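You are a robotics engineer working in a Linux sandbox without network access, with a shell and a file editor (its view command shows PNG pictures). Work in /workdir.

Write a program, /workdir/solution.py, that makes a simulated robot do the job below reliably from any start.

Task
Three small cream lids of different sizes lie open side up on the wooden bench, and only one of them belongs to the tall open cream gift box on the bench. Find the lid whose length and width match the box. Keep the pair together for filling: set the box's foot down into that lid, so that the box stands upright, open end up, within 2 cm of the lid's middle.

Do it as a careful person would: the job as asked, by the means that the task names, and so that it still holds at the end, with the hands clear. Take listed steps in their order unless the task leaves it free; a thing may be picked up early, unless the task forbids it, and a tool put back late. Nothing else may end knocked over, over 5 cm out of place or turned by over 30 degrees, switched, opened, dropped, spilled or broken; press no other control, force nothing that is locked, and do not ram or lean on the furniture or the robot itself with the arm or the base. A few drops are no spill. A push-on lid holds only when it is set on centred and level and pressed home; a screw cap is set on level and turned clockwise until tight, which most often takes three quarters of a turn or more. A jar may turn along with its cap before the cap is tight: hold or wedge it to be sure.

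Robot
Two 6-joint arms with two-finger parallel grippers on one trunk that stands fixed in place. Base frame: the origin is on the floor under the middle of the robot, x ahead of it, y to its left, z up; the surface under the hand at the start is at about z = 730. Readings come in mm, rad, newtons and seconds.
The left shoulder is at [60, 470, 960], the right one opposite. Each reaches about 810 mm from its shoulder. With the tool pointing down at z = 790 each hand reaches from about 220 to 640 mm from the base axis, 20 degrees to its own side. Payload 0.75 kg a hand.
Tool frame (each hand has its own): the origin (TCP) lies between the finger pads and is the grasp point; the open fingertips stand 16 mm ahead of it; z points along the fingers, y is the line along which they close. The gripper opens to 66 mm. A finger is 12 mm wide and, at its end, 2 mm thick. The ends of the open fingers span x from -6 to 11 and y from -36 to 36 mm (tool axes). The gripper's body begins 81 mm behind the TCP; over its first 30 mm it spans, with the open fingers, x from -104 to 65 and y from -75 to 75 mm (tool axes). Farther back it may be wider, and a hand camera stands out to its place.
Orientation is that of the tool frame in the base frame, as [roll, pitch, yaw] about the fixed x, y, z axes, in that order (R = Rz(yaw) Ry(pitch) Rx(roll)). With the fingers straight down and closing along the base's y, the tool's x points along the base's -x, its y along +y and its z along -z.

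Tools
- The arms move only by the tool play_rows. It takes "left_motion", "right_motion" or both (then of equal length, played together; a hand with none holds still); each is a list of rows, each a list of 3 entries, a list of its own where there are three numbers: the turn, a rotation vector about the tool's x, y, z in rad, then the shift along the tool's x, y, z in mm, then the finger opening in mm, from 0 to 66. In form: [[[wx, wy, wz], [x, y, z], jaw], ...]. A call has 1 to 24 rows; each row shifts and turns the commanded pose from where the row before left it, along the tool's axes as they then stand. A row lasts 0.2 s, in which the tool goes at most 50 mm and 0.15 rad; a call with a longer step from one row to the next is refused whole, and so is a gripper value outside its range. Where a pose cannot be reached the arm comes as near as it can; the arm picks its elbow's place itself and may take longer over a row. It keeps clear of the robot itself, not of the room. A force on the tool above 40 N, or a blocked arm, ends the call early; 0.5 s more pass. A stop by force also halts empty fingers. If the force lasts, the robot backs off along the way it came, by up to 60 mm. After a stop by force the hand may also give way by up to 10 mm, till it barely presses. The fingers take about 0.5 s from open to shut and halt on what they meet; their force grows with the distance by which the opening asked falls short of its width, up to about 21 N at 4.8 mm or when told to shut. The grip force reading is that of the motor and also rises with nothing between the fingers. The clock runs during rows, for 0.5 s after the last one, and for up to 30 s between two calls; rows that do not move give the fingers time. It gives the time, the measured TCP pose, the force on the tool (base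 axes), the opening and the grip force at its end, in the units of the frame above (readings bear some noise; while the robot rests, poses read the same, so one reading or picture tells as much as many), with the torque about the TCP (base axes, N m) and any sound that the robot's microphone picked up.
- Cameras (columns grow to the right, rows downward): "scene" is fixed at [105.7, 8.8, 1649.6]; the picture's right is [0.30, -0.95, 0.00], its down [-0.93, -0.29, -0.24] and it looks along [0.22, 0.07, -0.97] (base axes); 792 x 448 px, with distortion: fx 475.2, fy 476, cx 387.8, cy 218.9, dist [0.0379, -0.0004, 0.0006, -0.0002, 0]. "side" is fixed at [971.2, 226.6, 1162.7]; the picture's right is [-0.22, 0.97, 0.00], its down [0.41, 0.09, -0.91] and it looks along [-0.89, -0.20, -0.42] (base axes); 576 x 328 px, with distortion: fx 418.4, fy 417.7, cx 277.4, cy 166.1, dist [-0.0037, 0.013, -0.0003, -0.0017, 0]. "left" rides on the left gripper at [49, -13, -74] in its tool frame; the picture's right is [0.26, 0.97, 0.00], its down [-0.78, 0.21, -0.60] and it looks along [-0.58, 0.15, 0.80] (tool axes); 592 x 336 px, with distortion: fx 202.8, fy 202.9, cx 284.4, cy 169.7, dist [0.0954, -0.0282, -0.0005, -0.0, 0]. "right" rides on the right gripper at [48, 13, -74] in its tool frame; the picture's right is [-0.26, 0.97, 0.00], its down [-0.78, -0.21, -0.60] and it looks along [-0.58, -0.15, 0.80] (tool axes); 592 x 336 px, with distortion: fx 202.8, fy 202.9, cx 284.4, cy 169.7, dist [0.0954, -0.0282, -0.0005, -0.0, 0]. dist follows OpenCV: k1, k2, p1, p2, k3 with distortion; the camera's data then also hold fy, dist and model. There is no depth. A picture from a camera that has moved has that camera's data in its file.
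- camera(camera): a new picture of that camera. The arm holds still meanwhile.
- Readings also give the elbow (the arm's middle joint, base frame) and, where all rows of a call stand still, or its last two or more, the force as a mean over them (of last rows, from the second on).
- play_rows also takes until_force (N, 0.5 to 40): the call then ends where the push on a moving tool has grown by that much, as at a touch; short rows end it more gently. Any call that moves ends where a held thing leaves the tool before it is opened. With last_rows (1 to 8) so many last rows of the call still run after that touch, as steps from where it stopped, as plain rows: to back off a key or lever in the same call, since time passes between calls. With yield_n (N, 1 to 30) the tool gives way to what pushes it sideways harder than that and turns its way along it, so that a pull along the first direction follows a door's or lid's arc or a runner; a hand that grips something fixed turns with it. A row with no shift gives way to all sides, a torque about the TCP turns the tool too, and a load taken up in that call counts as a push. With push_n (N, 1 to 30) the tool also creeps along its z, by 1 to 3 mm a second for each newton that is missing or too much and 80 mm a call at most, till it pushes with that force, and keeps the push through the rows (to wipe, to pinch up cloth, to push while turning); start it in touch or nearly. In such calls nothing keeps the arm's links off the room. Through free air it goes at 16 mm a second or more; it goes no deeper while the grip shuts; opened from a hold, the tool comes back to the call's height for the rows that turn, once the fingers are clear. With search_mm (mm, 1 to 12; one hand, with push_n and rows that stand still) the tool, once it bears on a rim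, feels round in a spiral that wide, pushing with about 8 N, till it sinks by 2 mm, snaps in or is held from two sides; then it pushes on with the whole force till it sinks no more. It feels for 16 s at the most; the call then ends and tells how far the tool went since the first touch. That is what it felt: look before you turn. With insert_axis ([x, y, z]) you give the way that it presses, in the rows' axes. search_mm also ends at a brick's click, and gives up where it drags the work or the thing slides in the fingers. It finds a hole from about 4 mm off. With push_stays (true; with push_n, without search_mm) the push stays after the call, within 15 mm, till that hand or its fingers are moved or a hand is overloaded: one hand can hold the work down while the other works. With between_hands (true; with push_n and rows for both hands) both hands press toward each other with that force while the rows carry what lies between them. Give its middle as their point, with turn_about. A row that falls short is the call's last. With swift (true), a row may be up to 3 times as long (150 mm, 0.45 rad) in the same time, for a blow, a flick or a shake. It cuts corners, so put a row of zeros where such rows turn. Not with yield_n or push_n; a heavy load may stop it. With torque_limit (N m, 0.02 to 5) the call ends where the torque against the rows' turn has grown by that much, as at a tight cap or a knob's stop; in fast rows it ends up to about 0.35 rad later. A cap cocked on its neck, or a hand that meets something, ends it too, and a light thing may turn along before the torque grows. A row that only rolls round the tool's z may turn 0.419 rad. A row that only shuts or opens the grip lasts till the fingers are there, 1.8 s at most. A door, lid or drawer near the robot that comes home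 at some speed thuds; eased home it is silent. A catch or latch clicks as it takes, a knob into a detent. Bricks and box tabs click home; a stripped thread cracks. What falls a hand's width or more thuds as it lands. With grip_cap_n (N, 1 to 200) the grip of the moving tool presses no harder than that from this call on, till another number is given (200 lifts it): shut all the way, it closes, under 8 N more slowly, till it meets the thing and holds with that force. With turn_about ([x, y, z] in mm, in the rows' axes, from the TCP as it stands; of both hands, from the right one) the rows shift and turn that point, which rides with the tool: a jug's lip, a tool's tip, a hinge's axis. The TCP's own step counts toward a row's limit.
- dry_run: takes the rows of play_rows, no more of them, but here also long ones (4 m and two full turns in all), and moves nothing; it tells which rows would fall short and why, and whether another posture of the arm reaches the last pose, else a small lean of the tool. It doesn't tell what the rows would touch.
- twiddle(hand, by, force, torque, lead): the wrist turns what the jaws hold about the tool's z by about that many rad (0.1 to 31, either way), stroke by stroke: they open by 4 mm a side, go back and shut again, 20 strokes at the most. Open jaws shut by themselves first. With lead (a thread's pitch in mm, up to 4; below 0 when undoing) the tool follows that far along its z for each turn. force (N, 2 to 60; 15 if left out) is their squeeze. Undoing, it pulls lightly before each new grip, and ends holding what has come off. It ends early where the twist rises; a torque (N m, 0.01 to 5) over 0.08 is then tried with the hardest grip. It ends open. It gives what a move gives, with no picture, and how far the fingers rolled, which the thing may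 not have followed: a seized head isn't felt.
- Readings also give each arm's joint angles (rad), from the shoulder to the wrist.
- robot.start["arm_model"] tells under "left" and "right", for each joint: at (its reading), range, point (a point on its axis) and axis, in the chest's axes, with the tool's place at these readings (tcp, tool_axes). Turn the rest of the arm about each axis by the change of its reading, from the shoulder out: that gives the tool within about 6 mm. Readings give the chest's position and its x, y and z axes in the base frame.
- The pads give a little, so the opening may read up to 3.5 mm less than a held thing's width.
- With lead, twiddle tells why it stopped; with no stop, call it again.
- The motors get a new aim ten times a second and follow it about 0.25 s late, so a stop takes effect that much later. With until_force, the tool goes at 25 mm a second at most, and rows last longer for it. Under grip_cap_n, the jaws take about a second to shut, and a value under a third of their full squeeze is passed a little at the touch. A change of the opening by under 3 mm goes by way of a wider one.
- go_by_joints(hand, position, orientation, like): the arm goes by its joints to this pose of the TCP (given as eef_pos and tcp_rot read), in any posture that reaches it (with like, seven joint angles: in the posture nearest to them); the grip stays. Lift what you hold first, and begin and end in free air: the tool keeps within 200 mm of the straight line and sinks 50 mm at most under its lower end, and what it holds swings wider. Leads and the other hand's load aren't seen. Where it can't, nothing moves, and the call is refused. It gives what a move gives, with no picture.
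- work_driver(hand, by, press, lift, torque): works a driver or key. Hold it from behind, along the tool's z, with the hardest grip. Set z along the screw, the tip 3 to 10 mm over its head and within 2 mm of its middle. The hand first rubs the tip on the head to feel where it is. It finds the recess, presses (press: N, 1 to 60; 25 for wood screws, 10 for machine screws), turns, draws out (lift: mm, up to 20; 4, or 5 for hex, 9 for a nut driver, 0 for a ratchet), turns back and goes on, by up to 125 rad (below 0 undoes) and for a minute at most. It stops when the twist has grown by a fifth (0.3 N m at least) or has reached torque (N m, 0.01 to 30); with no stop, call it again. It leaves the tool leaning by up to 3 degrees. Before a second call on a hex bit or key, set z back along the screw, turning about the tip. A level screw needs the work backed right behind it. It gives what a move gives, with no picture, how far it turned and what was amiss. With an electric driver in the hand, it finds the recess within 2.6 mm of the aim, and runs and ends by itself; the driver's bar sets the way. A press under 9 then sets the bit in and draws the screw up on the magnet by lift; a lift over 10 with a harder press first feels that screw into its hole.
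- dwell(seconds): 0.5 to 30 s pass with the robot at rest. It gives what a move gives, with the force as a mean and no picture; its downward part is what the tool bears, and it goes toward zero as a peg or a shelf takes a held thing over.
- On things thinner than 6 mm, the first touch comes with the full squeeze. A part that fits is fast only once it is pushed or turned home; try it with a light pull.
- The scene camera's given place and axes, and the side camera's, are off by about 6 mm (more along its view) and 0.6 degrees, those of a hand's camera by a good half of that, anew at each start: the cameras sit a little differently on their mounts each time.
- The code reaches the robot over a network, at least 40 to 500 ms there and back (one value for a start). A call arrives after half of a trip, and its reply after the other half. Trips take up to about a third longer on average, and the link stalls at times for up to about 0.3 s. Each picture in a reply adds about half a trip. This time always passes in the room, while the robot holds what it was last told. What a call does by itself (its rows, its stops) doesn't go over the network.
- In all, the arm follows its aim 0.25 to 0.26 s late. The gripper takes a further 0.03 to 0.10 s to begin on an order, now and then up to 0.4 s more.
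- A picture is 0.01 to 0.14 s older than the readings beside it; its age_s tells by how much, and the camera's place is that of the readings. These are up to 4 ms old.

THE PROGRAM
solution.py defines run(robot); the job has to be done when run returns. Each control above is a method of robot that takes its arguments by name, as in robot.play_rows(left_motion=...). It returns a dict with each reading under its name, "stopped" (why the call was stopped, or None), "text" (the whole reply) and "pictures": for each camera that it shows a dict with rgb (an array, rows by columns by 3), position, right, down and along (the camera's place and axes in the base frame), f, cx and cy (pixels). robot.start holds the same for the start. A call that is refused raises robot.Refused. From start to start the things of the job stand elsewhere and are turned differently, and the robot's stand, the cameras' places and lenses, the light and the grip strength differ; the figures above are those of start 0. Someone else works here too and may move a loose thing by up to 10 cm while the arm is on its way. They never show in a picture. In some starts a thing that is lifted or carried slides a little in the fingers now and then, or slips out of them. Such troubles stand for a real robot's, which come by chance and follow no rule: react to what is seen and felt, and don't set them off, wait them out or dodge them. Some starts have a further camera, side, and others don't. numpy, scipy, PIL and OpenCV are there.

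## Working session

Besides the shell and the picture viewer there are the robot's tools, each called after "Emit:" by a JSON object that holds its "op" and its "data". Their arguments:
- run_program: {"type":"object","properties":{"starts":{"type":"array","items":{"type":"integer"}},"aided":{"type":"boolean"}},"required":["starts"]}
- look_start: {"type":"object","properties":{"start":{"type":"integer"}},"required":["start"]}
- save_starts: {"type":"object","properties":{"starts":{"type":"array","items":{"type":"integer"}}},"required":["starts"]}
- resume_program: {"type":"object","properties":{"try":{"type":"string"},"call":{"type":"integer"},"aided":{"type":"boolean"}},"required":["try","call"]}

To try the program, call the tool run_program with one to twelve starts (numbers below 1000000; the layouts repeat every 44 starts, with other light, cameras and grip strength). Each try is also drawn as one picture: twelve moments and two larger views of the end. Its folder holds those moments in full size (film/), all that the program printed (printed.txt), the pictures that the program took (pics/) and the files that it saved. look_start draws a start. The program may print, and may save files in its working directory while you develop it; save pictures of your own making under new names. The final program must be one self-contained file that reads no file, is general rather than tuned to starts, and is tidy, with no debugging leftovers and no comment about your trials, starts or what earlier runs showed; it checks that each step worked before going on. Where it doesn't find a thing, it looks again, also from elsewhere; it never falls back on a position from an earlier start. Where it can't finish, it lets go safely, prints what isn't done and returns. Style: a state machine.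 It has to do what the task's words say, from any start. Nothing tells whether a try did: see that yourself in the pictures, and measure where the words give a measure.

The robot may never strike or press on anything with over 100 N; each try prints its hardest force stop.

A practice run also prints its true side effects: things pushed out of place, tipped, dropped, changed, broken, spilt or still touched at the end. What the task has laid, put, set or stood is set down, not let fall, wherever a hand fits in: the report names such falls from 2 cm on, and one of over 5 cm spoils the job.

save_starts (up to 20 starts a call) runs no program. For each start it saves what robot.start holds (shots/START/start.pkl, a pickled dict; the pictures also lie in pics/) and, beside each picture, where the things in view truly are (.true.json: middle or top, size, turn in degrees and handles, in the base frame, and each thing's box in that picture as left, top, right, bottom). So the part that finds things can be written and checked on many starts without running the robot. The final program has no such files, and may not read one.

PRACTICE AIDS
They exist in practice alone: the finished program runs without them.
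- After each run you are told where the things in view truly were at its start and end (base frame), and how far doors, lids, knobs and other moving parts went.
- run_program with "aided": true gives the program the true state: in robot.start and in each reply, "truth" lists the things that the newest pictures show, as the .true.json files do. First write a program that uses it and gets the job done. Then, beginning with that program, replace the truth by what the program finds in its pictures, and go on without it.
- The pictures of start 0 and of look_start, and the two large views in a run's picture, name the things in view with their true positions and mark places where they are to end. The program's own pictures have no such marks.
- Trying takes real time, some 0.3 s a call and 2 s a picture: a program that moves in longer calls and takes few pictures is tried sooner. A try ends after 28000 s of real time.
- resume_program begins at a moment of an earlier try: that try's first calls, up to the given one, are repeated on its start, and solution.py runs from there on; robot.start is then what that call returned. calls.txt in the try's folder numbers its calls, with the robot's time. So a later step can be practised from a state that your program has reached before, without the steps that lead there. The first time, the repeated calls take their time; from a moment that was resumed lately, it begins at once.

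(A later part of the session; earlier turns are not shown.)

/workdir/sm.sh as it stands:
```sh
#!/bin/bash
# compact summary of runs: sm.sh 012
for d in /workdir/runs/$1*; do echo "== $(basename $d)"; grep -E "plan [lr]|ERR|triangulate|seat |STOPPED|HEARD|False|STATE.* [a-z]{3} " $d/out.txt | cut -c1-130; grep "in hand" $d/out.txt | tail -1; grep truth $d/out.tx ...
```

```bash
cd /workdir; cp -r src src_012; ./sm.sh 012; grep -A3 "STATE release" runs/012*/out.txt | grep fit | cut -c1-140
```

```text
== 012_start10
   plan left width 44.0 lean 30 [-24.   0.  93.] box [463.1 132.3] -45 lid [556.2  19.9] -78
   triangulate miss 0.3 angle 59
   measure enter call 29 inset [ 7.5 12. ] depth -33.5 rpy [15.5 -8.3 -1.8] ERR [0.5 1.1 0.6]
STATE seat call 32 
   seat release call 35 inset [-5.5 -7.6] depth 22.1 rpy [0.4 0.2 0.1] 
   in hand True [-0.8 -0.6 -0.4] [0.6 0.3 0.3] width 42.6
   truth@38 box [548  23 788] -76 t0 f2; box lid [547  22 741] -76 t0 f0;
== 012_start5
   plan right width 2.0 lean 25 [-43.5   4.5 109. ] box [495.3 -24.8] -45 lid [ 616.3 -197.7] -35
   triangulate miss 0.5 angle 62
   measure enter call 38 inset [12.8  5.6] depth -22.3 rpy [14.5 10.2 -0.6] ERR [ 1.  -0.9 -0.5]
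STATE seat call 41 
   seat release call 44 inset [-6.7 -6. ] depth 21.4 rpy [ 0.3 -0.  -0. ] 
   in hand True [-0.6 -1.5 -2.6] [-1.6 -0.6  0.3] width 1.4
   truth@47 box [ 615 -210  788] -35 t0 f2; box lid [ 614 -210  741] -35 t0 f0;
== 012_start7
   plan right width 2.0 lean 30 [-43.5   4.5 109. ] box [425.5  81.3] -45 lid [ 583.7 -129.3] 5
   triangulate miss 2.7 angle 48
   measure enter call 34 inset [2.8 2.5] depth -19.9 rpy [15.6 -4.2  0.9] ERR [ 1.4 -4.1 -2.7]
STATE seat call 37 
   seat release call 40 inset [ -5.  -10.8] depth 22.5 rpy [-0.  -0.3  1.6] 
   in hand True [ 1.3  3.7 -3.6] [ 0.  -0.3 -2. ] width 0.8
   truth@43 box [ 582 -143  788] 1 t0 f2; box lid [ 581 -142  741] -178 t0 f0;
== 012_start9
   plan right width 2.0 lean 25 [-43.5  -4.5 109. ] box [400.6 -34.7] 135 lid [ 599.4 -118.7] 117
   triangulate miss 0.9 angle 51
   measure enter call 33 inset [6.4 3.6] depth -20.3 rpy [-12.8   8.9  -3.1] ERR [ 0.2 -0.2 -0.5]
STATE seat call 36 
   seat release call 39 inset [-8.1 -3.4] depth 19.4 rpy [-0.5 -0.1 -0. ] 
   in hand True [ 0.4 -0.1  0.1] [ 1.1 -0.2  0.1] width 1.0
   truth@42 box [ 600 -110  788] -60 t0 f2; box lid [ 600 -111  741] -59 t0 f0;
runs/012_start10/out.txt-   fit#14 box sup 0.94 n 57 d [-0.7 -0.4  0.7] [-0.1  0.1 -0. ]
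runs/012_start5/out.txt-   fit#14 box sup 0.91 n 90 d [-2.3  1.  -0.9] [0.4 1.4 0.3]
runs/012_start7/out.txt-   fit#14 box sup 0.81 n 63 d [-0.5  6.  -2.2] [ 3.   2.7 -4.7]
runs/012_start9/out.txt-   fit#14 box sup 0.91 n 66 d [-0.6 -0.9 -1.2] [-1.   0.7  0.5]
```

Emit:
{"op": "run_program", "data": {"starts": [2,3,4,8,11,12,13,14], "aided": true}}

```text
start 2: the program ran to its end; ended at 100 s after 47 calls; force stops 0; side effects: none; picture: runs/013_start2/film.png
truly, at the start (base frame, mm): wide gift box middle [371.0, -22.0, 786.0], turned -45.0 degrees; wide gift box lid middle [516.0, -1.0, 741.0], turned 178.0 degrees; maroon gift box lid middle [504.0, -133.0, 736.0], turned -45.0 degrees; slim gift box lid middle [391.0, 164.0, 741.0], turned -45.0 degrees; front left blank near short wall middle [409.0, 277.0, 731.0], turned to 0.0 degrees (shut 0.0, open 90.0); front right blank near short wall middle [524.0, 162.0, 731.0], turned to 0.0 degrees (shut 0.0, open 90.0); box blank middle [453.0, 325.0, 731.0], turned -42.0 degrees; front left blank right long wall middle [497.0, 285.0, 731.0], turned to 0.0 degrees (shut 0.0, open 90.0); front left blank left long wall middle [408.0, 365.0, 731.0], turned to 0.0 degrees (shut 0.0, open 90.0); front right blank left long wall middle [533.0, 250.0, 731.0], turned to 0.0 degrees (shut 0.0, open 90.0); box blank middle [573.0, 205.0, 731.0], turned -49.0 degrees; batch card middle [304.0, 431.0, 731.0], turned -45.0 degrees; front left blank far short wall middle [496.0, 374.0, 731.0], turned to 0.0 degrees (shut 0.0, open 90.0); front right blank right long wall middle [612.0, 160.0, 731.0], turned to 0.0 degrees (shut 0.0, open 90.0); front right blank far short wall middle [622.0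, 248.0, 731.0], turned to 0.0 degrees (shut 0.0, open 90.0)
truly, at the end (base frame, mm): wide gift box middle [510.0, -7.0, 788.0], turned 177.0 degrees; wide gift box lid middle [511.0, -7.0, 741.0], turned 177.0 degrees; batch card middle [304.0, 431.0, 731.0], turned -45.0 degrees; bone folder middle [399.0, 520.0, 733.0], turned -37.0 degrees; front left blank left long wall middle [408.0, 365.0, 731.0], turned to 0.0 degrees (shut 0.0, open 90.0); box blank middle [453.0, 325.0, 731.0], turned -42.0 degrees; front left blank near short wall middle [409.0, 277.0, 731.0], turned to 0.0 degrees (shut 0.0, open 90.0); front left blank far short wall middle [496.0, 374.0, 731.0], turned to 0.0 degrees (shut 0.0, open 90.0); top bench blank near short wall middle [564.0, 433.0, 735.0], turned to -0.0 degrees (shut 0.0, open 90.0); middle bench blank near short wall middle [562.0, 435.0, 733.0], turned to 0.0 degrees (shut 0.0, open 90.0); front left blank right long wall middle [497.0, 285.0, 731.0], turned to 0.0 degrees (shut 0.0, open 90.0); top bench blank left long wall middle [564.0, 522.0, 735.0], turned to -0.0 degrees (shut 0.0, open 90.0); bottom bench blank near short wall middle [563.0, 434.0, 731.0], turned to 0.0 degrees (shut 0.0, open 90.0)
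truly, parts that move: front left blank near short wall turns from 0 (shut) to 90 (open) degrees: 0 at the start, 0 to 0 on the way, 0 at the end; front right blank near short wall turns from 0 (shut) to 90 (open) degrees: 0 at the start, 0 to 0 on the way, 0 at the end; front left blank right long wall turns from 0 (shut) to 90 (open) degrees: 0 at the start, 0 to 0 on the way, 0 at the end; front left blank left long wall turns from 0 (shut) to 90 (open) degrees: 0 at the start, 0 to 0 on the way, 0 at the end; front right blank left long wall turns from 0 (shut) to 90 (open) degrees: 0 at the start, 0 to 0 on the way, 0 at the end; front left blank far short wall turns from 0 (shut) to 90 (open) degrees: 0 at the start, 0 to 0 on the way, 0 at the end; front right blank right long wall turns from 0 (shut) to 90 (open) degrees: 0 at the start, 0 to 0 on the way, 0 at the end; front right blank far short wall turns from 0 (shut) to 90 (open) degrees: 0 at the start, 0 to 0 on the way, 0 at the end
Done: the box stands in its lid.
survey plan approach pick carry tilt measure enter seat release verify

start 3: the program ran to its end; ended at 192 s after 93 calls; force stops 0; side effects: none; picture: runs/013_start3/film.png
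truly, at the start (base frame, mm): wide gift box middle [296.0, 43.0, 786.0], turned -45.0 degrees; wide gift box lid middle [441.0, -17.0, 741.0], turned 144.0 degrees; slim gift box lid middle [285.0, 200.0, 741.0], turned -45.0 degrees; front right blank near short wall middle [418.0, 198.0, 731.0], turned to 0.0 degrees (shut 0.0, open 90.0); front left blank near short wall middle [303.0, 312.0, 731.0], turned to 0.0 degrees (shut 0.0, open 90.0); box blank middle [467.0, 240.0, 731.0], turned -49.0 degrees; front right blank left long wall middle [427.0, 286.0, 731.0], turned to 0.0 degrees (shut 0.0, open 90.0); front left blank right long wall middle [391.0, 320.0, 731.0], turned to 0.0 degrees (shut 0.0, open 90.0); front right blank right long wall middle [506.0, 195.0, 731.0], turned to 0.0 degrees (shut 0.0, open 90.0); maroon gift box lid middle [398.0, -97.0, 736.0], turned -45.0 degrees; box blank middle [346.0, 361.0, 731.0], turned -42.0 degrees; front right blank far short wall middle [516.0, 283.0, 731.0], turned to 0.0 degrees (shut 0.0, open 90.0); taped tray middle [569.0, 124.0, 739.0], turned -41.0 degrees; front left blank left long wall middle [302.0, 401.0, 731.0], turned to 0.0 degrees (shut 0.0, open 90.0); front left blank far short wall middle [390.0, 409.0, 731.0], turned to 0.0 degrees (shut 0.0, open 90.0); rear right blank near short wall middle [553.0, 331.0, 731.0], turned to 0.0 degrees (shut 0.0, open 90.0)
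truly, at the end (base frame, mm): wide gift box middle [460.0, -8.0, 788.0], turned -37.0 degrees; wide gift box lid middle [459.0, -8.0, 741.0], turned 143.0 degrees; bone folder middle [293.0, 555.0, 733.0], turned -37.0 degrees; batch card middle [198.0, 467.0, 731.0], turned -45.0 degrees; front left blank left long wall middle [302.0, 401.0, 731.0], turned to 0.0 degrees (shut 0.0, open 90.0); front left blank far short wall middle [390.0, 409.0, 731.0], turned to 0.0 degrees (shut 0.0, open 90.0); box blank middle [346.0, 361.0, 731.0], turned -42.0 degrees; front left blank near short wall middle [303.0, 312.0, 731.0], turned to 0.0 degrees (shut 0.0, open 90.0); top bench blank near short wall middle [458.0, 469.0, 735.0], turned to -0.0 degrees (shut 0.0, open 90.0); middle bench blank near short wall middle [456.0, 470.0, 733.0], turned to 0.0 degrees (shut 0.0, open 90.0); bottom bench blank near short wall middle [457.0, 469.0, 731.0], turned to 0.0 degrees (shut 0.0, open 90.0); ink pad middle [134.0, 615.0, 738.0], turned -45.0 degrees; banded bundle of 20 blanks middle [410.0, 651.0, 750.0], turned -43.0 degrees; top bench blank left long wall middle [458.0, 557.0, 735.0], turned to -0.0 degrees (shut 0.0, open 90.0); front left blank right long wall middle [391.0, 320.0, 731.0], turned to 0.0 degrees (shut 0.0, open 90.0); box blank middle [502.0, 516.0, 735.0], turned -43.0 degrees
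truly, parts that move: front right blank near short wall turns from 0 (shut) to 90 (open) degrees: 0 at the start, 0 to 0 on the way, 0 at the end; front left blank near short wall turns from 0 (shut) to 90 (open) degrees: 0 at the start, 0 to 0 on the way, 0 at the end; front right blank left long wall turns from 0 (shut) to 90 (open) degrees: 0 at the start, 0 to 0 on the way, 0 at the end; front left blank right long wall turns from 0 (shut) to 90 (open) degrees: 0 at the start, 0 to 0 on the way, 0 at the end; front right blank right long wall turns from 0 (shut) to 90 (open) degrees: 0 at the start, 0 to 0 on the way, 0 at the end; front right blank far short wall turns from 0 (shut) to 90 (open) degrees: 0 at the start, 0 to 0 on the way, 0 at the end; front left blank left long wall turns from 0 (shut) to 90 (open) degrees: 0 at the start, 0 to 0 on the way, 0 at the end; front left blank far short wall turns from 0 (shut) to 90 (open) degrees: 0 at the start, 0 to 0 on the way, 0 at the end
Done: the box stands in its lid.
survey plan approach pick carry tilt measure enter seat lift_out lost put_back withdraw survey plan approach pick carry tilt measure enter seat release verify

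start 4: the program ran to its end; ended at 198 s after 94 calls; force stops 0; side effects: none; picture: runs/013_start4/film.png
truly, at the start (base frame, mm): wide gift box middle [531.0, 16.0, 786.0], turned -45.0 degrees; wide gift box lid middle [402.0, -2.0, 741.0], turned -134.0 degrees; slim gift box lid middle [320.0, 164.0, 741.0], turned -45.0 degrees; front left blank near short wall middle [338.0, 277.0, 731.0], turned to 0.0 degrees (shut 0.0, open 90.0); maroon gift box lid middle [433.0, -133.0, 736.0], turned -45.0 degrees; front right blank near short wall middle [453.0, 162.0, 731.0], turned to 0.0 degrees (shut 0.0, open 90.0); front left blank right long wall middle [427.0, 285.0, 731.0], turned to 0.0 degrees (shut 0.0, open 90.0); box blank middle [382.0, 325.0, 731.0], turned -42.0 degrees; front right blank left long wall middle [463.0, 250.0, 731.0], turned to 0.0 degrees (shut 0.0, open 90.0); box blank middle [502.0, 205.0, 731.0], turned -49.0 degrees; front left blank left long wall middle [337.0, 365.0, 731.0], turned to 0.0 degrees (shut 0.0, open 90.0); front right blank right long wall middle [541.0, 160.0, 731.0], turned to 0.0 degrees (shut 0.0, open 90.0); front left blank far short wall middle [425.0, 374.0, 731.0], turned to 0.0 degrees (shut 0.0, open 90.0); front right blank far short wall middle [551.0, 248.0, 731.0], turned to 0.0 degrees (shut 0.0, open 90.0); batch card middle [233.0, 431.0, 731.0], turned -45.0 degrees; taped tray middle [605.0, 88.0, 739.0], turned -41.0 degrees
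truly, at the end (base frame, mm): wide gift box middle [405.0, 10.0, 788.0], turned -134.0 degrees; wide gift box lid middle [405.0, 9.0, 741.0], turned -134.0 degrees; batch card middle [233.0, 431.0, 731.0], turned -45.0 degrees; bone folder middle [329.0, 520.0, 733.0], turned -37.0 degrees; front left blank left long wall middle [337.0, 365.0, 731.0], turned to 0.0 degrees (shut 0.0, open 90.0); ink pad middle [170.0, 580.0, 738.0], turned -45.0 degrees; front left blank far short wall middle [425.0, 374.0, 731.0], turned to 0.0 degrees (shut 0.0, open 90.0); box blank middle [382.0, 325.0, 731.0], turned -42.0 degrees; banded bundle of 20 blanks middle [445.0, 615.0, 750.0], turned -43.0 degrees; front left blank near short wall middle [338.0, 277.0, 731.0], turned to 0.0 degrees (shut 0.0, open 90.0); rubber stamp middle [120.0, 672.0, 769.0], turned -45.0 degrees; top bench blank near short wall middle [493.0, 433.0, 735.0], turned to -0.0 degrees (shut 0.0, open 90.0); middle bench blank near short wall middle [491.0, 435.0, 733.0], turned to 0.0 degrees (shut 0.0, open 90.0); top bench blank left long wall middle [493.0, 522.0, 735.0], turned to -0.0 degrees (shut 0.0, open 90.0); front left blank right long wall middle [427.0, 285.0, 731.0], turned to 0.0 degrees (shut 0.0, open 90.0); box blank middle [537.0, 481.0, 735.0], turned -43.0 degrees
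truly, parts that move: front left blank near short wall turns from 0 (shut) to 90 (open) degrees: 0 at the start, 0 to 0 on the way, 0 at the end; front right blank near short wall turns from 0 (shut) to 90 (open) degrees: 0 at the start, 0 to 0 on the way, 0 at the end; front left blank right long wall turns from 0 (shut) to 90 (open) degrees: 0 at the start, 0 to 0 on the way, 0 at the end; front right blank left long wall turns from 0 (shut) to 90 (open) degrees: 0 at the start, 0 to 0 on the way, 0 at the end; front left blank left long wall turns from 0 (shut) to 90 (open) degrees: 0 at the start, 0 to 0 on the way, 0 at the end; front right blank right long wall turns from 0 (shut) to 90 (open) degrees: 0 at the start, 0 to 0 on the way, 0 at the end; front left blank far short wall turns from 0 (shut) to 90 (open) degrees: 0 at the start, 0 to 0 on the way, 0 at the end; front right blank far short wall turns from 0 (shut) to 90 (open) degrees: 0 at the start, 0 to 0 on the way, 0 at the end
Done: the box stands in its lid.
survey plan approach pick carry tilt measure lost put_back withdraw survey plan approach pick carry tilt measure enter seat release verify

start 8: the program ran to its end; ended at 173 s after 100 calls; force stops 4, the hardest at 40 N; side effects: none; picture: runs/013_start8/film.png
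truly, at the start (base frame, mm): wide gift box middle [409.0, 52.0, 786.0], turned -45.0 degrees; wide gift box lid middle [604.0, -98.0, 741.0], turned 115.0 degrees; slim gift box lid middle [320.0, 164.0, 741.0], turned -45.0 degrees; front right blank near short wall middle [453.0, 162.0, 731.0], turned to 0.0 degrees (shut 0.0, open 90.0); front right blank left long wall middle [463.0, 250.0, 731.0], turned to 0.0 degrees (shut 0.0, open 90.0); front left blank near short wall middle [338.0, 277.0, 731.0], turned to 0.0 degrees (shut 0.0, open 90.0); front left blank right long wall middle [427.0, 285.0, 731.0], turned to 0.0 degrees (shut 0.0, open 90.0); box blank middle [502.0, 205.0, 731.0], turned -49.0 degrees; box blank middle [382.0, 325.0, 731.0], turned -42.0 degrees; front right blank right long wall middle [541.0, 160.0, 731.0], turned to 0.0 degrees (shut 0.0, open 90.0); front right blank far short wall middle [551.0, 248.0, 731.0], turned to 0.0 degrees (shut 0.0, open 90.0); maroon gift box lid middle [433.0, -133.0, 736.0], turned -45.0 degrees; front left blank left long wall middle [337.0, 365.0, 731.0], turned to 0.0 degrees (shut 0.0, open 90.0); front left blank far short wall middle [425.0, 374.0, 731.0], turned to 0.0 degrees (shut 0.0, open 90.0); taped tray middle [605.0, 88.0, 739.0], turned -41.0 degrees; rear right blank near short wall middle [588.0, 296.0, 731.0], turned to 0.0 degrees (shut 0.0, open 90.0)
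truly, at the end (base frame, mm): wide gift box middle [410.0, 53.0, 786.0], turned -45.0 degrees; wide gift box lid middle [604.0, -98.0, 741.0], turned 115.0 degrees; batch card middle [233.0, 431.0, 731.0], turned -45.0 degrees; bone folder middle [329.0, 520.0, 733.0], turned -37.0 degrees; front left blank left long wall middle [337.0, 365.0, 731.0], turned to 0.0 degrees (shut 0.0, open 90.0); ink pad middle [170.0, 580.0, 738.0], turned -45.0 degrees; front left blank far short wall middle [425.0, 374.0, 731.0], turned to 0.0 degrees (shut 0.0, open 90.0); box blank middle [382.0, 325.0, 731.0], turned -42.0 degrees; banded bundle of 20 blanks middle [445.0, 615.0, 750.0], turned -43.0 degrees; front left blank near short wall middle [338.0, 277.0, 731.0], turned to 0.0 degrees (shut 0.0, open 90.0); top bench blank near short wall middle [493.0, 433.0, 735.0], turned to -0.0 degrees (shut 0.0, open 90.0); middle bench blank near short wall middle [491.0, 435.0, 733.0], turned to 0.0 degrees (shut 0.0, open 90.0); top bench blank left long wall middle [493.0, 522.0, 735.0], turned to -0.0 degrees (shut 0.0, open 90.0); bottom bench blank near short wall middle [492.0, 434.0, 731.0], turned to 0.0 degrees (shut 0.0, open 90.0); front left blank right long wall middle [427.0, 285.0, 731.0], turned to 0.0 degrees (shut 0.0, open 90.0); box blank middle [537.0, 481.0, 735.0], turned -43.0 degrees
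truly, parts that move: front right blank near short wall turns from 0 (shut) to 90 (open) degrees: 0 at the start, 0 to 0 on the way, 0 at the end; front right blank left long wall turns from 0 (shut) to 90 (open) degrees: 0 at the start, 0 to 0 on the way, 0 at the end; front left blank near short wall turns from 0 (shut) to 90 (open) degrees: 0 at the start, 0 to 0 on the way, 0 at the end; front left blank right long wall turns from 0 (shut) to 90 (open) degrees: 0 at the start, 0 to 0 on the way, 0 at the end; front right blank right long wall turns from 0 (shut) to 90 (open) degrees: 0 at the start, 0 to 0 on the way, 0 at the end; front right blank far short wall turns from 0 (shut) to 90 (open) degrees: 0 at the start, 0 to 0 on the way, 0 at the end; front left blank left long wall turns from 0 (shut) to 90 (open) degrees: 0 at the start, 0 to 0 on the way, 0 at the end; front left blank far short wall turns from 0 (shut) to 90 (open) degrees: 0 at the start, 0 to 0 on the way, 0 at the end
Not done: the lid was not where it had been seen.
survey plan approach pick carry tilt measure recover lift_out tilt measure recover lift_out tilt measure recover lift_out tilt measure recover lift_out tilt measure put_back withdraw survey plan approach pick carry give_up put_back withdraw

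start 11: the program ran to its end; ended at 107 s after 48 calls; force stops 0; side effects: none; picture: runs/013_start11/film.png
truly, at the start (base frame, mm): wide gift box middle [424.0, 76.0, 786.0], turned -45.0 degrees; wide gift box lid middle [631.0, -136.0, 741.0], turned 77.0 degrees; maroon gift box lid middle [504.0, -133.0, 736.0], turned -45.0 degrees; slim gift box lid middle [391.0, 164.0, 741.0], turned -45.0 degrees; front left blank near short wall middle [409.0, 277.0, 731.0], turned to 0.0 degrees (shut 0.0, open 90.0); front right blank near short wall middle [524.0, 162.0, 731.0], turned to 0.0 degrees (shut 0.0, open 90.0); front left blank right long wall middle [497.0, 285.0, 731.0], turned to 0.0 degrees (shut 0.0, open 90.0); front right blank left long wall middle [533.0, 250.0, 731.0], turned to 0.0 degrees (shut 0.0, open 90.0); box blank middle [453.0, 325.0, 731.0], turned -42.0 degrees; box blank middle [573.0, 205.0, 731.0], turned -49.0 degrees; front left blank left long wall middle [408.0, 365.0, 731.0], turned to 0.0 degrees (shut 0.0, open 90.0); front right blank right long wall middle [612.0, 160.0, 731.0], turned to 0.0 degrees (shut 0.0, open 90.0); front left blank far short wall middle [496.0, 374.0, 731.0], turned to 0.0 degrees (shut 0.0, open 90.0); front right blank far short wall middle [622.0, 248.0, 731.0], turned to 0.0 degrees (shut 0.0, open 90.0)
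truly, at the end (base frame, mm): wide gift box middle [616.0, -136.0, 788.0], turned -103.0 degrees; wide gift box lid middle [617.0, -136.0, 741.0], turned 78.0 degrees; batch card middle [304.0, 431.0, 731.0], turned -45.0 degrees; ink pad middle [240.0, 580.0, 738.0], turned -45.0 degrees; bone folder middle [399.0, 520.0, 733.0], turned -37.0 degrees; front left blank left long wall middle [408.0, 365.0, 731.0], turned to 0.0 degrees (shut 0.0, open 90.0); rubber stamp middle [191.0, 672.0, 769.0], turned -45.0 degrees; box blank middle [453.0, 325.0, 731.0], turned -42.0 degrees; front left blank near short wall middle [409.0, 277.0, 731.0], turned to 0.0 degrees (shut 0.0, open 90.0); front left blank far short wall middle [496.0, 374.0, 731.0], turned to 0.0 degrees (shut 0.0, open 90.0); banded bundle of 20 blanks middle [516.0, 615.0, 750.0], turned -43.0 degrees; stay tape reel middle [361.0, 757.0, 739.0], turned -45.0 degrees; top bench blank near short wall middle [564.0, 433.0, 735.0], turned to -0.0 degrees (shut 0.0, open 90.0); middle bench blank near short wall middle [562.0, 435.0, 733.0], turned to 0.0 degrees (shut 0.0, open 90.0); top bench blank left long wall middle [564.0, 522.0, 735.0], turned to -0.0 degrees (shut 0.0, open 90.0); front left blank right long wall middle [497.0, 285.0, 731.0], turned to 0.0 degrees (shut 0.0, open 90.0)
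truly, parts that move: front left blank near short wall turns from 0 (shut) to 90 (open) degrees: 0 at the start, 0 to 0 on the way, 0 at the end; front right blank near short wall turns from 0 (shut) to 90 (open) degrees: 0 at the start, 0 to 0 on the way, 0 at the end; front left blank right long wall turns from 0 (shut) to 90 (open) degrees: 0 at the start, 0 to 0 on the way, 0 at the end; front right blank left long wall turns from 0 (shut) to 90 (open) degrees: 0 at the start, 0 to 0 on the way, 0 at the end; front left blank left long wall turns from 0 (shut) to 90 (open) degrees: 0 at the start, 0 to 0 on the way, 0 at the end; front right blank right long wall turns from 0 (shut) to 90 (open) degrees: 0 at the start, 0 to 0 on the way, 0 at the end; front left blank far short wall turns from 0 (shut) to 90 (open) degrees: 0 at the start, 0 to 0 on the way, 0 at the end; front right blank far short wall turns from 0 (shut) to 90 (open) degrees: 0 at the start, 0 to 0 on the way, 0 at the end
Done: the box stands in its lid.
survey plan approach pick carry tilt measure enter seat release verify

start 12: the program ran to its end; ended at 337 s after 167 calls; force stops 2, the hardest at 40 N; side effects: gift box tipped; picture: runs/013_start12/film.png
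truly, at the start (base frame, mm): wide gift box middle [310.0, 33.0, 786.0], turned -45.0 degrees; wide gift box lid middle [445.0, 32.0, 741.0], turned 16.0 degrees; slim gift box lid middle [320.0, 164.0, 741.0], turned -45.0 degrees; front left blank near short wall middle [338.0, 277.0, 731.0], turned to 0.0 degrees (shut 0.0, open 90.0); front right blank near short wall middle [453.0, 162.0, 731.0], turned to 0.0 degrees (shut 0.0, open 90.0); maroon gift box lid middle [433.0, -133.0, 736.0], turned -45.0 degrees; front left blank right long wall middle [427.0, 285.0, 731.0], turned to 0.0 degrees (shut 0.0, open 90.0); front right blank left long wall middle [463.0, 250.0, 731.0], turned to 0.0 degrees (shut 0.0, open 90.0); box blank middle [382.0, 325.0, 731.0], turned -42.0 degrees; box blank middle [502.0, 205.0, 731.0], turned -49.0 degrees; front left blank left long wall middle [337.0, 365.0, 731.0], turned to 0.0 degrees (shut 0.0, open 90.0); front right blank right long wall middle [541.0, 160.0, 731.0], turned to 0.0 degrees (shut 0.0, open 90.0); front left blank far short wall middle [425.0, 374.0, 731.0], turned to 0.0 degrees (shut 0.0, open 90.0); front right blank far short wall middle [551.0, 248.0, 731.0], turned to 0.0 degrees (shut 0.0, open 90.0); batch card middle [233.0, 431.0, 731.0], turned -45.0 degrees; taped tray middle [605.0, 88.0, 739.0], turned -41.0 degrees
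truly, at the end (base frame, mm): wide gift box middle [401.0, 108.0, 765.0], turned 25.0 degrees; wide gift box lid middle [426.0, 44.0, 741.0], turned 19.0 degrees; batch card middle [233.0, 431.0, 731.0], turned -45.0 degrees; bone folder middle [329.0, 520.0, 733.0], turned -37.0 degrees; front left blank left long wall middle [337.0, 365.0, 731.0], turned to 0.0 degrees (shut 0.0, open 90.0); ink pad middle [170.0, 580.0, 738.0], turned -45.0 degrees; box blank middle [382.0, 325.0, 731.0], turned -42.0 degrees; front left blank far short wall middle [425.0, 374.0, 731.0], turned to 0.0 degrees (shut 0.0, open 90.0); front left blank near short wall middle [338.0, 277.0, 731.0], turned to 0.0 degrees (shut 0.0, open 90.0); banded bundle of 20 blanks middle [445.0, 615.0, 750.0], turned -43.0 degrees; rubber stamp middle [120.0, 672.0, 769.0], turned -45.0 degrees; top bench blank near short wall middle [493.0, 433.0, 735.0], turned to -0.0 degrees (shut 0.0, open 90.0); middle bench blank near short wall middle [491.0, 435.0, 733.0], turned to 0.0 degrees (shut 0.0, open 90.0); top bench blank left long wall middle [493.0, 522.0, 735.0], turned to -0.0 degrees (shut 0.0, open 90.0); bottom bench blank near short wall middle [492.0, 434.0, 731.0], turned to 0.0 degrees (shut 0.0, open 90.0); front left blank right long wall middle [427.0, 285.0, 731.0], turned to 0.0 degrees (shut 0.0, open 90.0)
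truly, parts that move: front left blank near short wall turns from 0 (shut) to 90 (open) degrees: 0 at the start, 0 to 0 on the way, 0 at the end; front right blank near short wall turns from 0 (shut) to 90 (open) degrees: 0 at the start, 0 to 0 on the way, 0 at the end; front left blank right long wall turns from 0 (shut) to 90 (open) degrees: 0 at the start, 0 to 0 on the way, 0 at the end; front right blank left long wall turns from 0 (shut) to 90 (open) degrees: 0 at the start, 0 to 0 on the way, 0 at the end; front left blank left long wall turns from 0 (shut) to 90 (open) degrees: 0 at the start, 0 to 0 on the way, 0 at the end; front right blank right long wall turns from 0 (shut) to 90 (open) degrees: 0 at the start, 0 to 0 on the way, 0 at the end; front left blank far short wall turns from 0 (shut) to 90 (open) degrees: 0 at the start, 0 to 0 on the way, 0 at the end; front right blank far short wall turns from 0 (shut) to 90 (open) degrees: 0 at the start, 0 to 0 on the way, 0 at the end
Not done: the box was not found.
survey plan approach pick carry tilt measure enter seat release verify recover withdraw survey recover withdraw survey plan approach pick carry tilt measure enter lift_out tilt measure lost put_back withdraw survey plan approach withdraw survey give_up

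start 13: the program ran to its end; ended at 226 s after 110 calls; force stops 0; side effects: none; picture: runs/013_start13/film.png
truly, at the start (base frame, mm): wide gift box middle [381.0, -22.0, 786.0], turned -45.0 degrees; wide gift box lid middle [574.0, -75.0, 741.0], turned -3.0 degrees; maroon gift box lid middle [469.0, -168.0, 736.0], turned -45.0 degrees; slim gift box lid middle [355.0, 129.0, 741.0], turned -45.0 degrees; front left blank near short wall middle [374.0, 242.0, 731.0], turned to 0.0 degrees (shut 0.0, open 90.0); front right blank near short wall middle [488.0, 127.0, 731.0], turned to 0.0 degrees (shut 0.0, open 90.0); front left blank right long wall middle [462.0, 250.0, 731.0], turned to 0.0 degrees (shut 0.0, open 90.0); front right blank left long wall middle [498.0, 215.0, 731.0], turned to 0.0 degrees (shut 0.0, open 90.0); box blank middle [417.0, 290.0, 731.0], turned -42.0 degrees; box blank middle [537.0, 170.0, 731.0], turned -49.0 degrees; front left blank left long wall middle [372.0, 330.0, 731.0], turned to 0.0 degrees (shut 0.0, open 90.0); front right blank right long wall middle [577.0, 125.0, 731.0], turned to 0.0 degrees (shut 0.0, open 90.0); front left blank far short wall middle [461.0, 338.0, 731.0], turned to 0.0 degrees (shut 0.0, open 90.0); front right blank far short wall middle [586.0, 213.0, 731.0], turned to 0.0 degrees (shut 0.0, open 90.0); batch card middle [269.0, 396.0, 731.0], turned -45.0 degrees; taped tray middle [640.0, 53.0, 739.0], turned -41.0 degrees
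truly, at the end (base frame, mm): wide gift box middle [581.0, -90.0, 788.0], turned 178.0 degrees; wide gift box lid middle [580.0, -90.0, 741.0], turned -2.0 degrees; batch card middle [269.0, 396.0, 731.0], turned -45.0 degrees; bone folder middle [364.0, 485.0, 733.0], turned -37.0 degrees; ink pad middle [205.0, 544.0, 738.0], turned -45.0 degrees; front left blank left long wall middle [372.0, 330.0, 731.0], turned to 0.0 degrees (shut 0.0, open 90.0); banded bundle of 20 blanks middle [481.0, 580.0, 750.0], turned -43.0 degrees; front left blank far short wall middle [461.0, 338.0, 731.0], turned to 0.0 degrees (shut 0.0, open 90.0); box blank middle [417.0, 290.0, 731.0], turned -42.0 degrees; front left blank near short wall middle [374.0, 242.0, 731.0], turned to 0.0 degrees (shut 0.0, open 90.0); stay tape reel middle [325.0, 721.0, 739.0], turned -45.0 degrees; top bench blank left long wall middle [529.0, 487.0, 735.0], turned to -0.0 degrees (shut 0.0, open 90.0); top bench blank near short wall middle [528.0, 398.0, 735.0], turned to -0.0 degrees (shut 0.0, open 90.0); middle bench blank near short wall middle [527.0, 400.0, 733.0], turned to 0.0 degrees (shut 0.0, open 90.0); bottom bench blank near short wall middle [527.0, 399.0, 731.0], turned to 0.0 degrees (shut 0.0, open 90.0); front left blank right long wall middle [462.0, 250.0, 731.0], turned to 0.0 degrees (shut 0.0, open 90.0)
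truly, parts that move: front left blank near short wall turns from 0 (shut) to 90 (open) degrees: 0 at the start, 0 to 0 on the way, 0 at the end; front right blank near short wall turns from 0 (shut) to 90 (open) degrees: 0 at the start, 0 to 0 on the way, 0 at the end; front left blank right long wall turns from 0 (shut) to 90 (open) degrees: 0 at the start, 0 to 0 on the way, 0 at the end; front right blank left long wall turns from 0 (shut) to 90 (open) degrees: 0 at the start, 0 to 0 on the way, 0 at the end; front left blank left long wall turns from 0 (shut) to 90 (open) degrees: 0 at the start, 0 to 0 on the way, 0 at the end; front right blank right long wall turns from 0 (shut) to 90 (open) degrees: 0 at the start, 0 to 0 on the way, 0 at the end; front left blank far short wall turns from 0 (shut) to 90 (open) degrees: 0 at the start, 0 to 0 on the way, 0 at the end; front right blank far short wall turns from 0 (shut) to 90 (open) degrees: 0 at the start, 0 to 0 on the way, 0 at the end
Done: the box stands in its lid.
survey plan approach pick carry tilt measure enter seat lift_out tilt measure lost put_back withdraw survey plan approach pick carry tilt measure enter seat release verify

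start 14: the program ran to its end; ended at 417 s after 204 calls; force stops 0; side effects: none; picture: runs/013_start14/film.png
truly, at the start (base frame, mm): wide gift box middle [353.0, -1.0, 786.0], turned -45.0 degrees; wide gift box lid middle [609.0, -210.0, 741.0], turned 145.0 degrees; slim gift box lid middle [355.0, 129.0, 741.0], turned -45.0 degrees; front right blank near short wall middle [488.0, 127.0, 731.0], turned to 0.0 degrees (shut 0.0, open 90.0); maroon gift box lid middle [468.0, -168.0, 736.0], turned -45.0 degrees; front left blank near short wall middle [374.0, 242.0, 731.0], turned to 0.0 degrees (shut 0.0, open 90.0); front right blank left long wall middle [498.0, 215.0, 731.0], turned to 0.0 degrees (shut 0.0, open 90.0); box blank middle [537.0, 170.0, 731.0], turned -49.0 degrees; front left blank right long wall middle [462.0, 250.0, 731.0], turned to 0.0 degrees (shut 0.0, open 90.0); front right blank right long wall middle [577.0, 124.0, 731.0], turned to 0.0 degrees (shut 0.0, open 90.0); box blank middle [417.0, 290.0, 731.0], turned -42.0 degrees; front left blank left long wall middle [373.0, 330.0, 731.0], turned to 0.0 degrees (shut 0.0, open 90.0); front right blank far short wall middle [587.0, 212.0, 731.0], turned to 0.0 degrees (shut 0.0, open 90.0); taped tray middle [640.0, 53.0, 739.0], turned -41.0 degrees; front left blank far short wall middle [461.0, 338.0, 731.0], turned to 0.0 degrees (shut 0.0, open 90.0); rear right blank near short wall middle [624.0, 261.0, 731.0], turned to 0.0 degrees (shut 0.0, open 90.0)
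truly, at the end (base frame, mm): wide gift box middle [354.0, 9.0, 786.0], turned -46.0 degrees; wide gift box lid middle [608.0, -209.0, 741.0], turned 145.0 degrees; batch card middle [269.0, 396.0, 731.0], turned -45.0 degrees; bone folder middle [364.0, 485.0, 733.0], turned -37.0 degrees; ink pad middle [205.0, 544.0, 738.0], turned -45.0 degrees; rubber stamp middle [156.0, 636.0, 769.0], turned -45.0 degrees; front left blank left long wall middle [373.0, 330.0, 731.0], turned to 0.0 degrees (shut 0.0, open 90.0); banded bundle of 20 blanks middle [481.0, 580.0, 750.0], turned -43.0 degrees; front left blank far short wall middle [461.0, 338.0, 731.0], turned to 0.0 degrees (shut 0.0, open 90.0); box blank middle [417.0, 290.0, 731.0], turned -42.0 degrees; stay tape reel middle [325.0, 721.0, 739.0], turned -45.0 degrees; top bench blank left long wall middle [529.0, 486.0, 735.0], turned to -0.0 degrees (shut 0.0, open 90.0); front left blank near short wall middle [374.0, 242.0, 731.0], turned to 0.0 degrees (shut 0.0, open 90.0); top bench blank near short wall middle [528.0, 398.0, 735.0], turned to -0.0 degrees (shut 0.0, open 90.0); middle bench blank near short wall middle [527.0, 399.0, 733.0], turned to 0.0 degrees (shut 0.0, open 90.0); bottom bench blank near short wall middle [528.0, 399.0, 731.0], turned to 0.0 degrees (shut 0.0, open 90.0)
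truly, parts that move: front right blank near short wall turns from 0 (shut) to 90 (open) degrees: 0 at the start, 0 to 0 on the way, 0 at the end; front left blank near short wall turns from 0 (shut) to 90 (open) degrees: 0 at the start, 0 to 0 on the way, 0 at the end; front right blank left long wall turns from 0 (shut) to 90 (open) degrees: 0 at the start, 0 to 0 on the way, 0 at the end; front left blank right long wall turns from 0 (shut) to 90 (open) degrees: 0 at the start, 0 to 0 on the way, 0 at the end; front right blank right long wall turns from 0 (shut) to 90 (open) degrees: 0 at the start, 0 to 0 on the way, 0 at the end; front left blank left long wall turns from 0 (shut) to 90 (open) degrees: 0 at the start, 0 to 0 on the way, 0 at the end; front right blank far short wall turns from 0 (shut) to 90 (open) degrees: 0 at the start, 0 to 0 on the way, 0 at the end; front left blank far short wall turns from 0 (shut) to 90 (open) degrees: 0 at the start, 0 to 0 on the way, 0 at the end
Not done: the box slipped in the fingers.
survey plan approach pick put_back withdraw survey plan approach pick carry lost put_back withdraw survey plan approach pick carry lost put_back withdraw survey plan approach pick carry tilt measure put_back withdraw survey plan approach pick carry lost put_back withdraw give_up
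```

```bash
cd /workdir; for s in 3 4 13 14; do echo "=== $s"; grep -B2 -E "in hand False|seat lift|STATE put_back.*lid|STOPPED|HEARD" runs/013_start$s/out.txt | cut -c1-125 | grep -v "^--" | head -30; done
```

```text
=== 3
   truth@35 box [449 -11 797] -39 t13 f2; box lid [456 -17 741] 142 t0 f0;
   fit#13 box sup 0.43 n 34 d [ 3.4 -3.5  3.9] [-2.  -2.8  3.9]
   in hand False [1.8 0.7 0.7] [ 0.  -0.5 -0. ] width 42.9
   seat lift_out call 35 inset [-2.  -5.3] depth 16.1 rpy [-0.7 -1.1 -0.6] 
   truth@37 box [450 -10 838] -39 t13 f43; box lid [457 -17 741] 142 t0 f0;
   fit#14 box sup 0.36 n 32 d [11.4 -4.7  2.2] [-1.4 -3.7  3.7]
   in hand False [1.8 0.7 0.7] [ 0.  -0.5 -0. ] width 42.9
   truth@40 box [304  45 837] -45 t10 f44; box lid [457 -17 741] 142 t0 f0;
   fit#15 box sup 0.41 n 34 d [ 2.3 -5.9  3.5] [-3.8 -2.4  3.2]
   in hand False [1.8 0.7 0.7] [ 0.  -0.5 -0. ] width 42.9
=== 4
   truth@26 box [395   6 823] -135 t15 f27; box lid [402  -2 741] -134 t0 f0;
   fit#6 box sup 0.42 n 25 d [10.1  2.8 -7.1] [ 3.9 -4.2  0.4]
   in hand False [ 1.9  1.1 -2.5] [-1.  -0.1  0.5] width 42.8
   truth@31 box [532  17 820] -45 t1 f33; box lid [402  -2 741] -134 t0 f0;
   fit#7 box sup 0.43 n 24 d [-11.   10.3  -7.6] [ 3.9  6.7 -1.5]
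   in hand False [ 1.9  1.1 -2.5] [-1.  -0.1  0.5] width 42.8
=== 13
   truth@39 box [570 -77 789] 179 t2 f2; box lid [570 -79 741] -1 t0 f0;
   fit#13 box sup 0.48 n 28 d [ 2.   1.8 -2.7] [0.1 1.9 0.6]
   in hand False [-1.3  1.2  1.3] [-0.7 -0.9 -1.6] width 42.8
   seat lift_out call 39 inset [-3.3 -5.5] depth 16.5 rpy [ 0.2 -0.3 -0. ] 
   truth@46 box [572 -77 842] 176 t16 f47; box lid [569 -79 741] -1 t0 f0;
   fit#15 box sup 0.48 n 28 d [ 0.1  1.2 -0.2] [-0.   0.8 -0.6]
   in hand False [-5.4  0.3  3.3] [ 0.3 -2.2 -3. ] width 42.8
=== 14
   truth@22 box [353   2 826] -44 t4 f36; box lid [ 609 -210  741] 145 t0 f0;
   fit#4 box sup 0.35 n 25 d [-1.1  3.5  1.6] [-0.8  3.1 -6.4]
   in hand False [ 0.6 -0.4 -0.7] [ 0.2 -0.3  0.5] width 42.7
   truth@25 box [353   3 827] -44 t4 f38; box lid [ 609 -210  741] 145 t0 f0;
   fit#5 box sup 0.45 n 31 d [10.1 -0.3 -5.8] [-2.  -3.5  1.9]
   in hand False [ 0.6 -0.4 -0.7] [ 0.2 -0.3  0.5] width 42.7
   truth@62 box [ 600 -202  817] 148 t4 f27; box lid [ 609 -210  741] 145 t0 f0;
   fit#11 box sup 0.38 n 25 d [-6.6  2.  -7.1] [1.3 4.3 2.9]
   in hand False [-2.4  3.5  1.1] [-0.7  0.5  0.4] width 42.7
   truth@67 box [355   1 812] -43 t4 f23; box lid [ 608 -209  741] 145 t0 f0;
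   fit#12 box sup 0.38 n 26 d [1.  7.1 2.6] [ 0.6  2.9 -8.2]
   in hand False [-2.4  3.5  1.1] [-0.7  0.5  0.4] width 42.7
   truth@101 box [ 597 -200  818] 148 t5 f28; box lid [ 608 -209  741] 145 t0 f0;
   fit#18 box sup 0.46 n 30 d [-3.5  1.8 -5.6] [0.8 2.9 1.3]
   in hand False [0.8 3.4 2. ] [-0.5  0.2  0.5] width 42.7
   truth@106 box [354   2 821] -43 t4 f31; box lid [ 608 -209  741] 145 t0 f0;
   fit#19 box sup 0.37 n 27 d [-2.5  2.2  2.8] [ 0.9  1.8 -0.6]
   in hand False [0.8 3.4 2. ] [-0.5  0.2  0.5] width 42.7
   sight [ 89.  -29.1 -35. ] eye dist 388
   measure put_back call 152 inset [-2.   5.6] depth -20.3 rpy [13.  -5.6  0.7] ERR [ 6.8 -1.5 12.3]
STATE put_back call 152 the lid was not where it had been seen
   truth@158 box [354   3 833] -46 t5 f42; box lid [ 608 -209  741] 145 t0 f0;
   fit#31 box sup 0.43 n 31 d [-1.1  3.6 -1.1] [-0.1 -0.1 -0.5]
   in hand False [2.2 2.3 1.8] [-0.4 -2.  -1.6] width 42.7
   truth@190 box [ 599 -199  827] 148 t4 f38; box lid [ 608 -209  741] 145 t0 f0;
   fit#37 box sup 0.48 n 35 d [-0.4  8.4 -1.8] [ 2.4 -0.8 -2.9]
   in hand False [-0.2  3.4  0.5] [-0.7  0.1  0.9] width 42.8
   truth@195 box [353   6 832] -46 t3 f43; box lid [ 608 -209  741] 145 t0 f0;
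   fit#38 box sup 0.45 n 31 d [ 6.1 -4.4 -3.5] [-2.3 -2.6  2.1]
   in hand False [-0.2  3.4  0.5] [-0.7  0.1  0.9] width 42.8
```

```bash
cd /workdir && grep -E "plan [lr]|STOPPED|HEARD|STATE|ERR" runs/013_start8/out.txt | cut -c1-200 | head -24; echo; grep -E "plan [lr]|STOPPED|HEARD|STATE|truth|ERR" runs/013_start12/out.txt | cut -c1-170 | uniq | sed -n '1,200p' | awk '/truth/{t=$0; next} {if(t)print t; t=""; print}' | cut -c1-150 | head -75
```

```text
STATE survey call 0 
STATE plan call 3 
   plan right width 2.0 lean 30 [-43.5  -4.5 109. ] box [412.3  56.8] 135 lid [607.7 -93. ] 115
STATE approach call 3 
STATE pick call 12 
STATE carry call 16 
STATE tilt call 18 
STATE measure call 20 
   STOPPED call 26 play_rows stopped in row 4 (left hand): the force on the tool passed its limit at 40 N (the readings are from after the stop); the commanded pose is now the measured one
STATE recover call 27 the left arm stopped: stopped in row 4 (left hand): the force on the tool passed its limit at 40 N (the readings are from after the stop); the commanded pose is now the measured 
STATE lift_out call 27 
STATE tilt call 29 
STATE measure call 31 
   STOPPED call 36 play_rows stopped in row 4 (left hand): the force on the tool passed its limit at 40 N (the readings are from after the stop); the commanded pose is now the measured one
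STATE recover call 37 
STATE lift_out call 37 
STATE tilt call 39 
STATE measure call 41 
   STOPPED call 42 play_rows stopped in row 7 (left hand): the force on the tool passed its limit at 40 N (the readings are from after the stop); the commanded pose is now the measured one
STATE recover call 43 the left arm stopped: stopped in row 7 (left hand): the force on the tool passed its limit at 40 N (the readings are from after the stop); the commanded pose is now the measured 
STATE lift_out call 43 
STATE tilt call 45 
STATE measure call 47 
   STOPPED call 48 play_rows stopped in row 4 (left hand): the force on the tool passed its limit at 40 N (the readings are from after the stop); the commanded pose is now the measured one

STATE survey call 0 
   truth@3 box [310  33 786] -45 t0 f0; box lid [445  32 741] 16 t0 f0;
STATE plan call 3 
   plan left width 44.0 lean 20 [ 0.  0. 93.] box [301.7  24.3] -45 lid [435.6  21.1] 15
STATE approach call 3 
STATE pick call 12 
   truth@16 box [309  34 837] -45 t0 f51; box lid [445  32 741] 16 t0 f0;
STATE carry call 16 
   truth@18 box [441  28 832] 14 t0 f45; box lid [445  32 741] 16 t0 f0;
STATE tilt call 18 
STATE measure call 20 
   truth@35 box [437  37 831] 14 t16 f36; box lid [445  32 741] 16 t0 f0;
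   measure enter call 36 inset [4.1 9.7] depth -14.8 rpy [-15.   -7.4  -0.7] ERR [ 1.4 -0.3  1.3]
STATE enter call 36 
   truth@39 box [441  39 826] 15 t16 f30; box lid [445  32 741] 16 t0 f0;
STATE seat call 40 
   truth@43 box [433  35 789] 15 t0 f2; box lid [433  35 741] 15 t0 f0;
STATE release call 43 
   truth@46 box [432  35 788] 15 t0 f2; box lid [433  35 741] 15 t0 f0;
STATE verify call 46 
   STOPPED call 47 play_rows stopped in row 3 (right hand): the force on the tool passed its limit at 40 N (the readings are from after the stop); the
STATE recover call 48 the right arm stopped: stopped in row 3 (right hand): the force on the tool passed its limit at 40 N (the readings are from afte
STATE withdraw call 48 
STATE survey call 50 
   STOPPED call 51 play_rows stopped in row 3 (right hand): the force on the tool passed its limit at 40 N (the readings are from after the stop); the
STATE recover call 52 
STATE withdraw call 52 
STATE survey call 54 
STATE plan call 59 
   plan left width 44.0 lean 20 [ 0.  0. 93.] box [422.9  24.9] 15 lid [426.3  26.4] 15
STATE approach call 59 
STATE pick call 80 
   truth@92 box [428  42 825] 14 t2 f38; box lid [429  43 741] 15 t0 f0;
STATE carry call 92 
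   truth@94 box [434  35 834] 13 t1 f47; box lid [429  43 741] 15 t0 f0;
STATE tilt call 94 
STATE measure call 96 
   truth@114 box [435  43 851] 15 t15 f56; box lid [429  43 741] 15 t0 f0;
   measure enter call 115 inset [11.2 17.7] depth -34.5 rpy [-14.6  -7.1   0.2] ERR [-3.2 -0.9  0.7]
STATE enter call 115 
STATE lift_out call 119 the box's foot did not get into the lid
   truth@121 box [427  59 809] 14 t8 f16; box lid [428  52 741] 13 t0 f0;
STATE tilt call 121 
STATE measure call 123 
   truth@127 box [430  54 814] 15 t13 f18; box lid [431  55 741] 18 t0 f0;
   measure lost call 127 inset [ 7.2 -2.3] depth 2.1 rpy [-8.3 -5.7 -0.6] ERR [-1.9 11.9 -0.9]
STATE lost call 127 
STATE put_back call 127 the box slipped in the fingers
   truth@131 box [430  40 821] 14 t6 f30; box lid [428  54 741] 18 t0 f0;
STATE withdraw call 137 
STATE survey call 139 
   truth@143 box [431  35 808] 15 t0 f22; box lid [426  44 741] 19 t0 f0;
STATE plan call 143 
   plan left width 44.0 lean 20 [ 0.  0. 93.] box [429.3  24.5] 15 lid [426.3  26.4] 15
STATE approach call 143 
STATE withdraw call 146 the box was not where it had been seen
STATE survey call 148 
   truth@152 box [401 108 765] 25 t103 f0; box lid [426  44 741] 19 t0 f0;
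STATE give_up call 165 the box was not found
```

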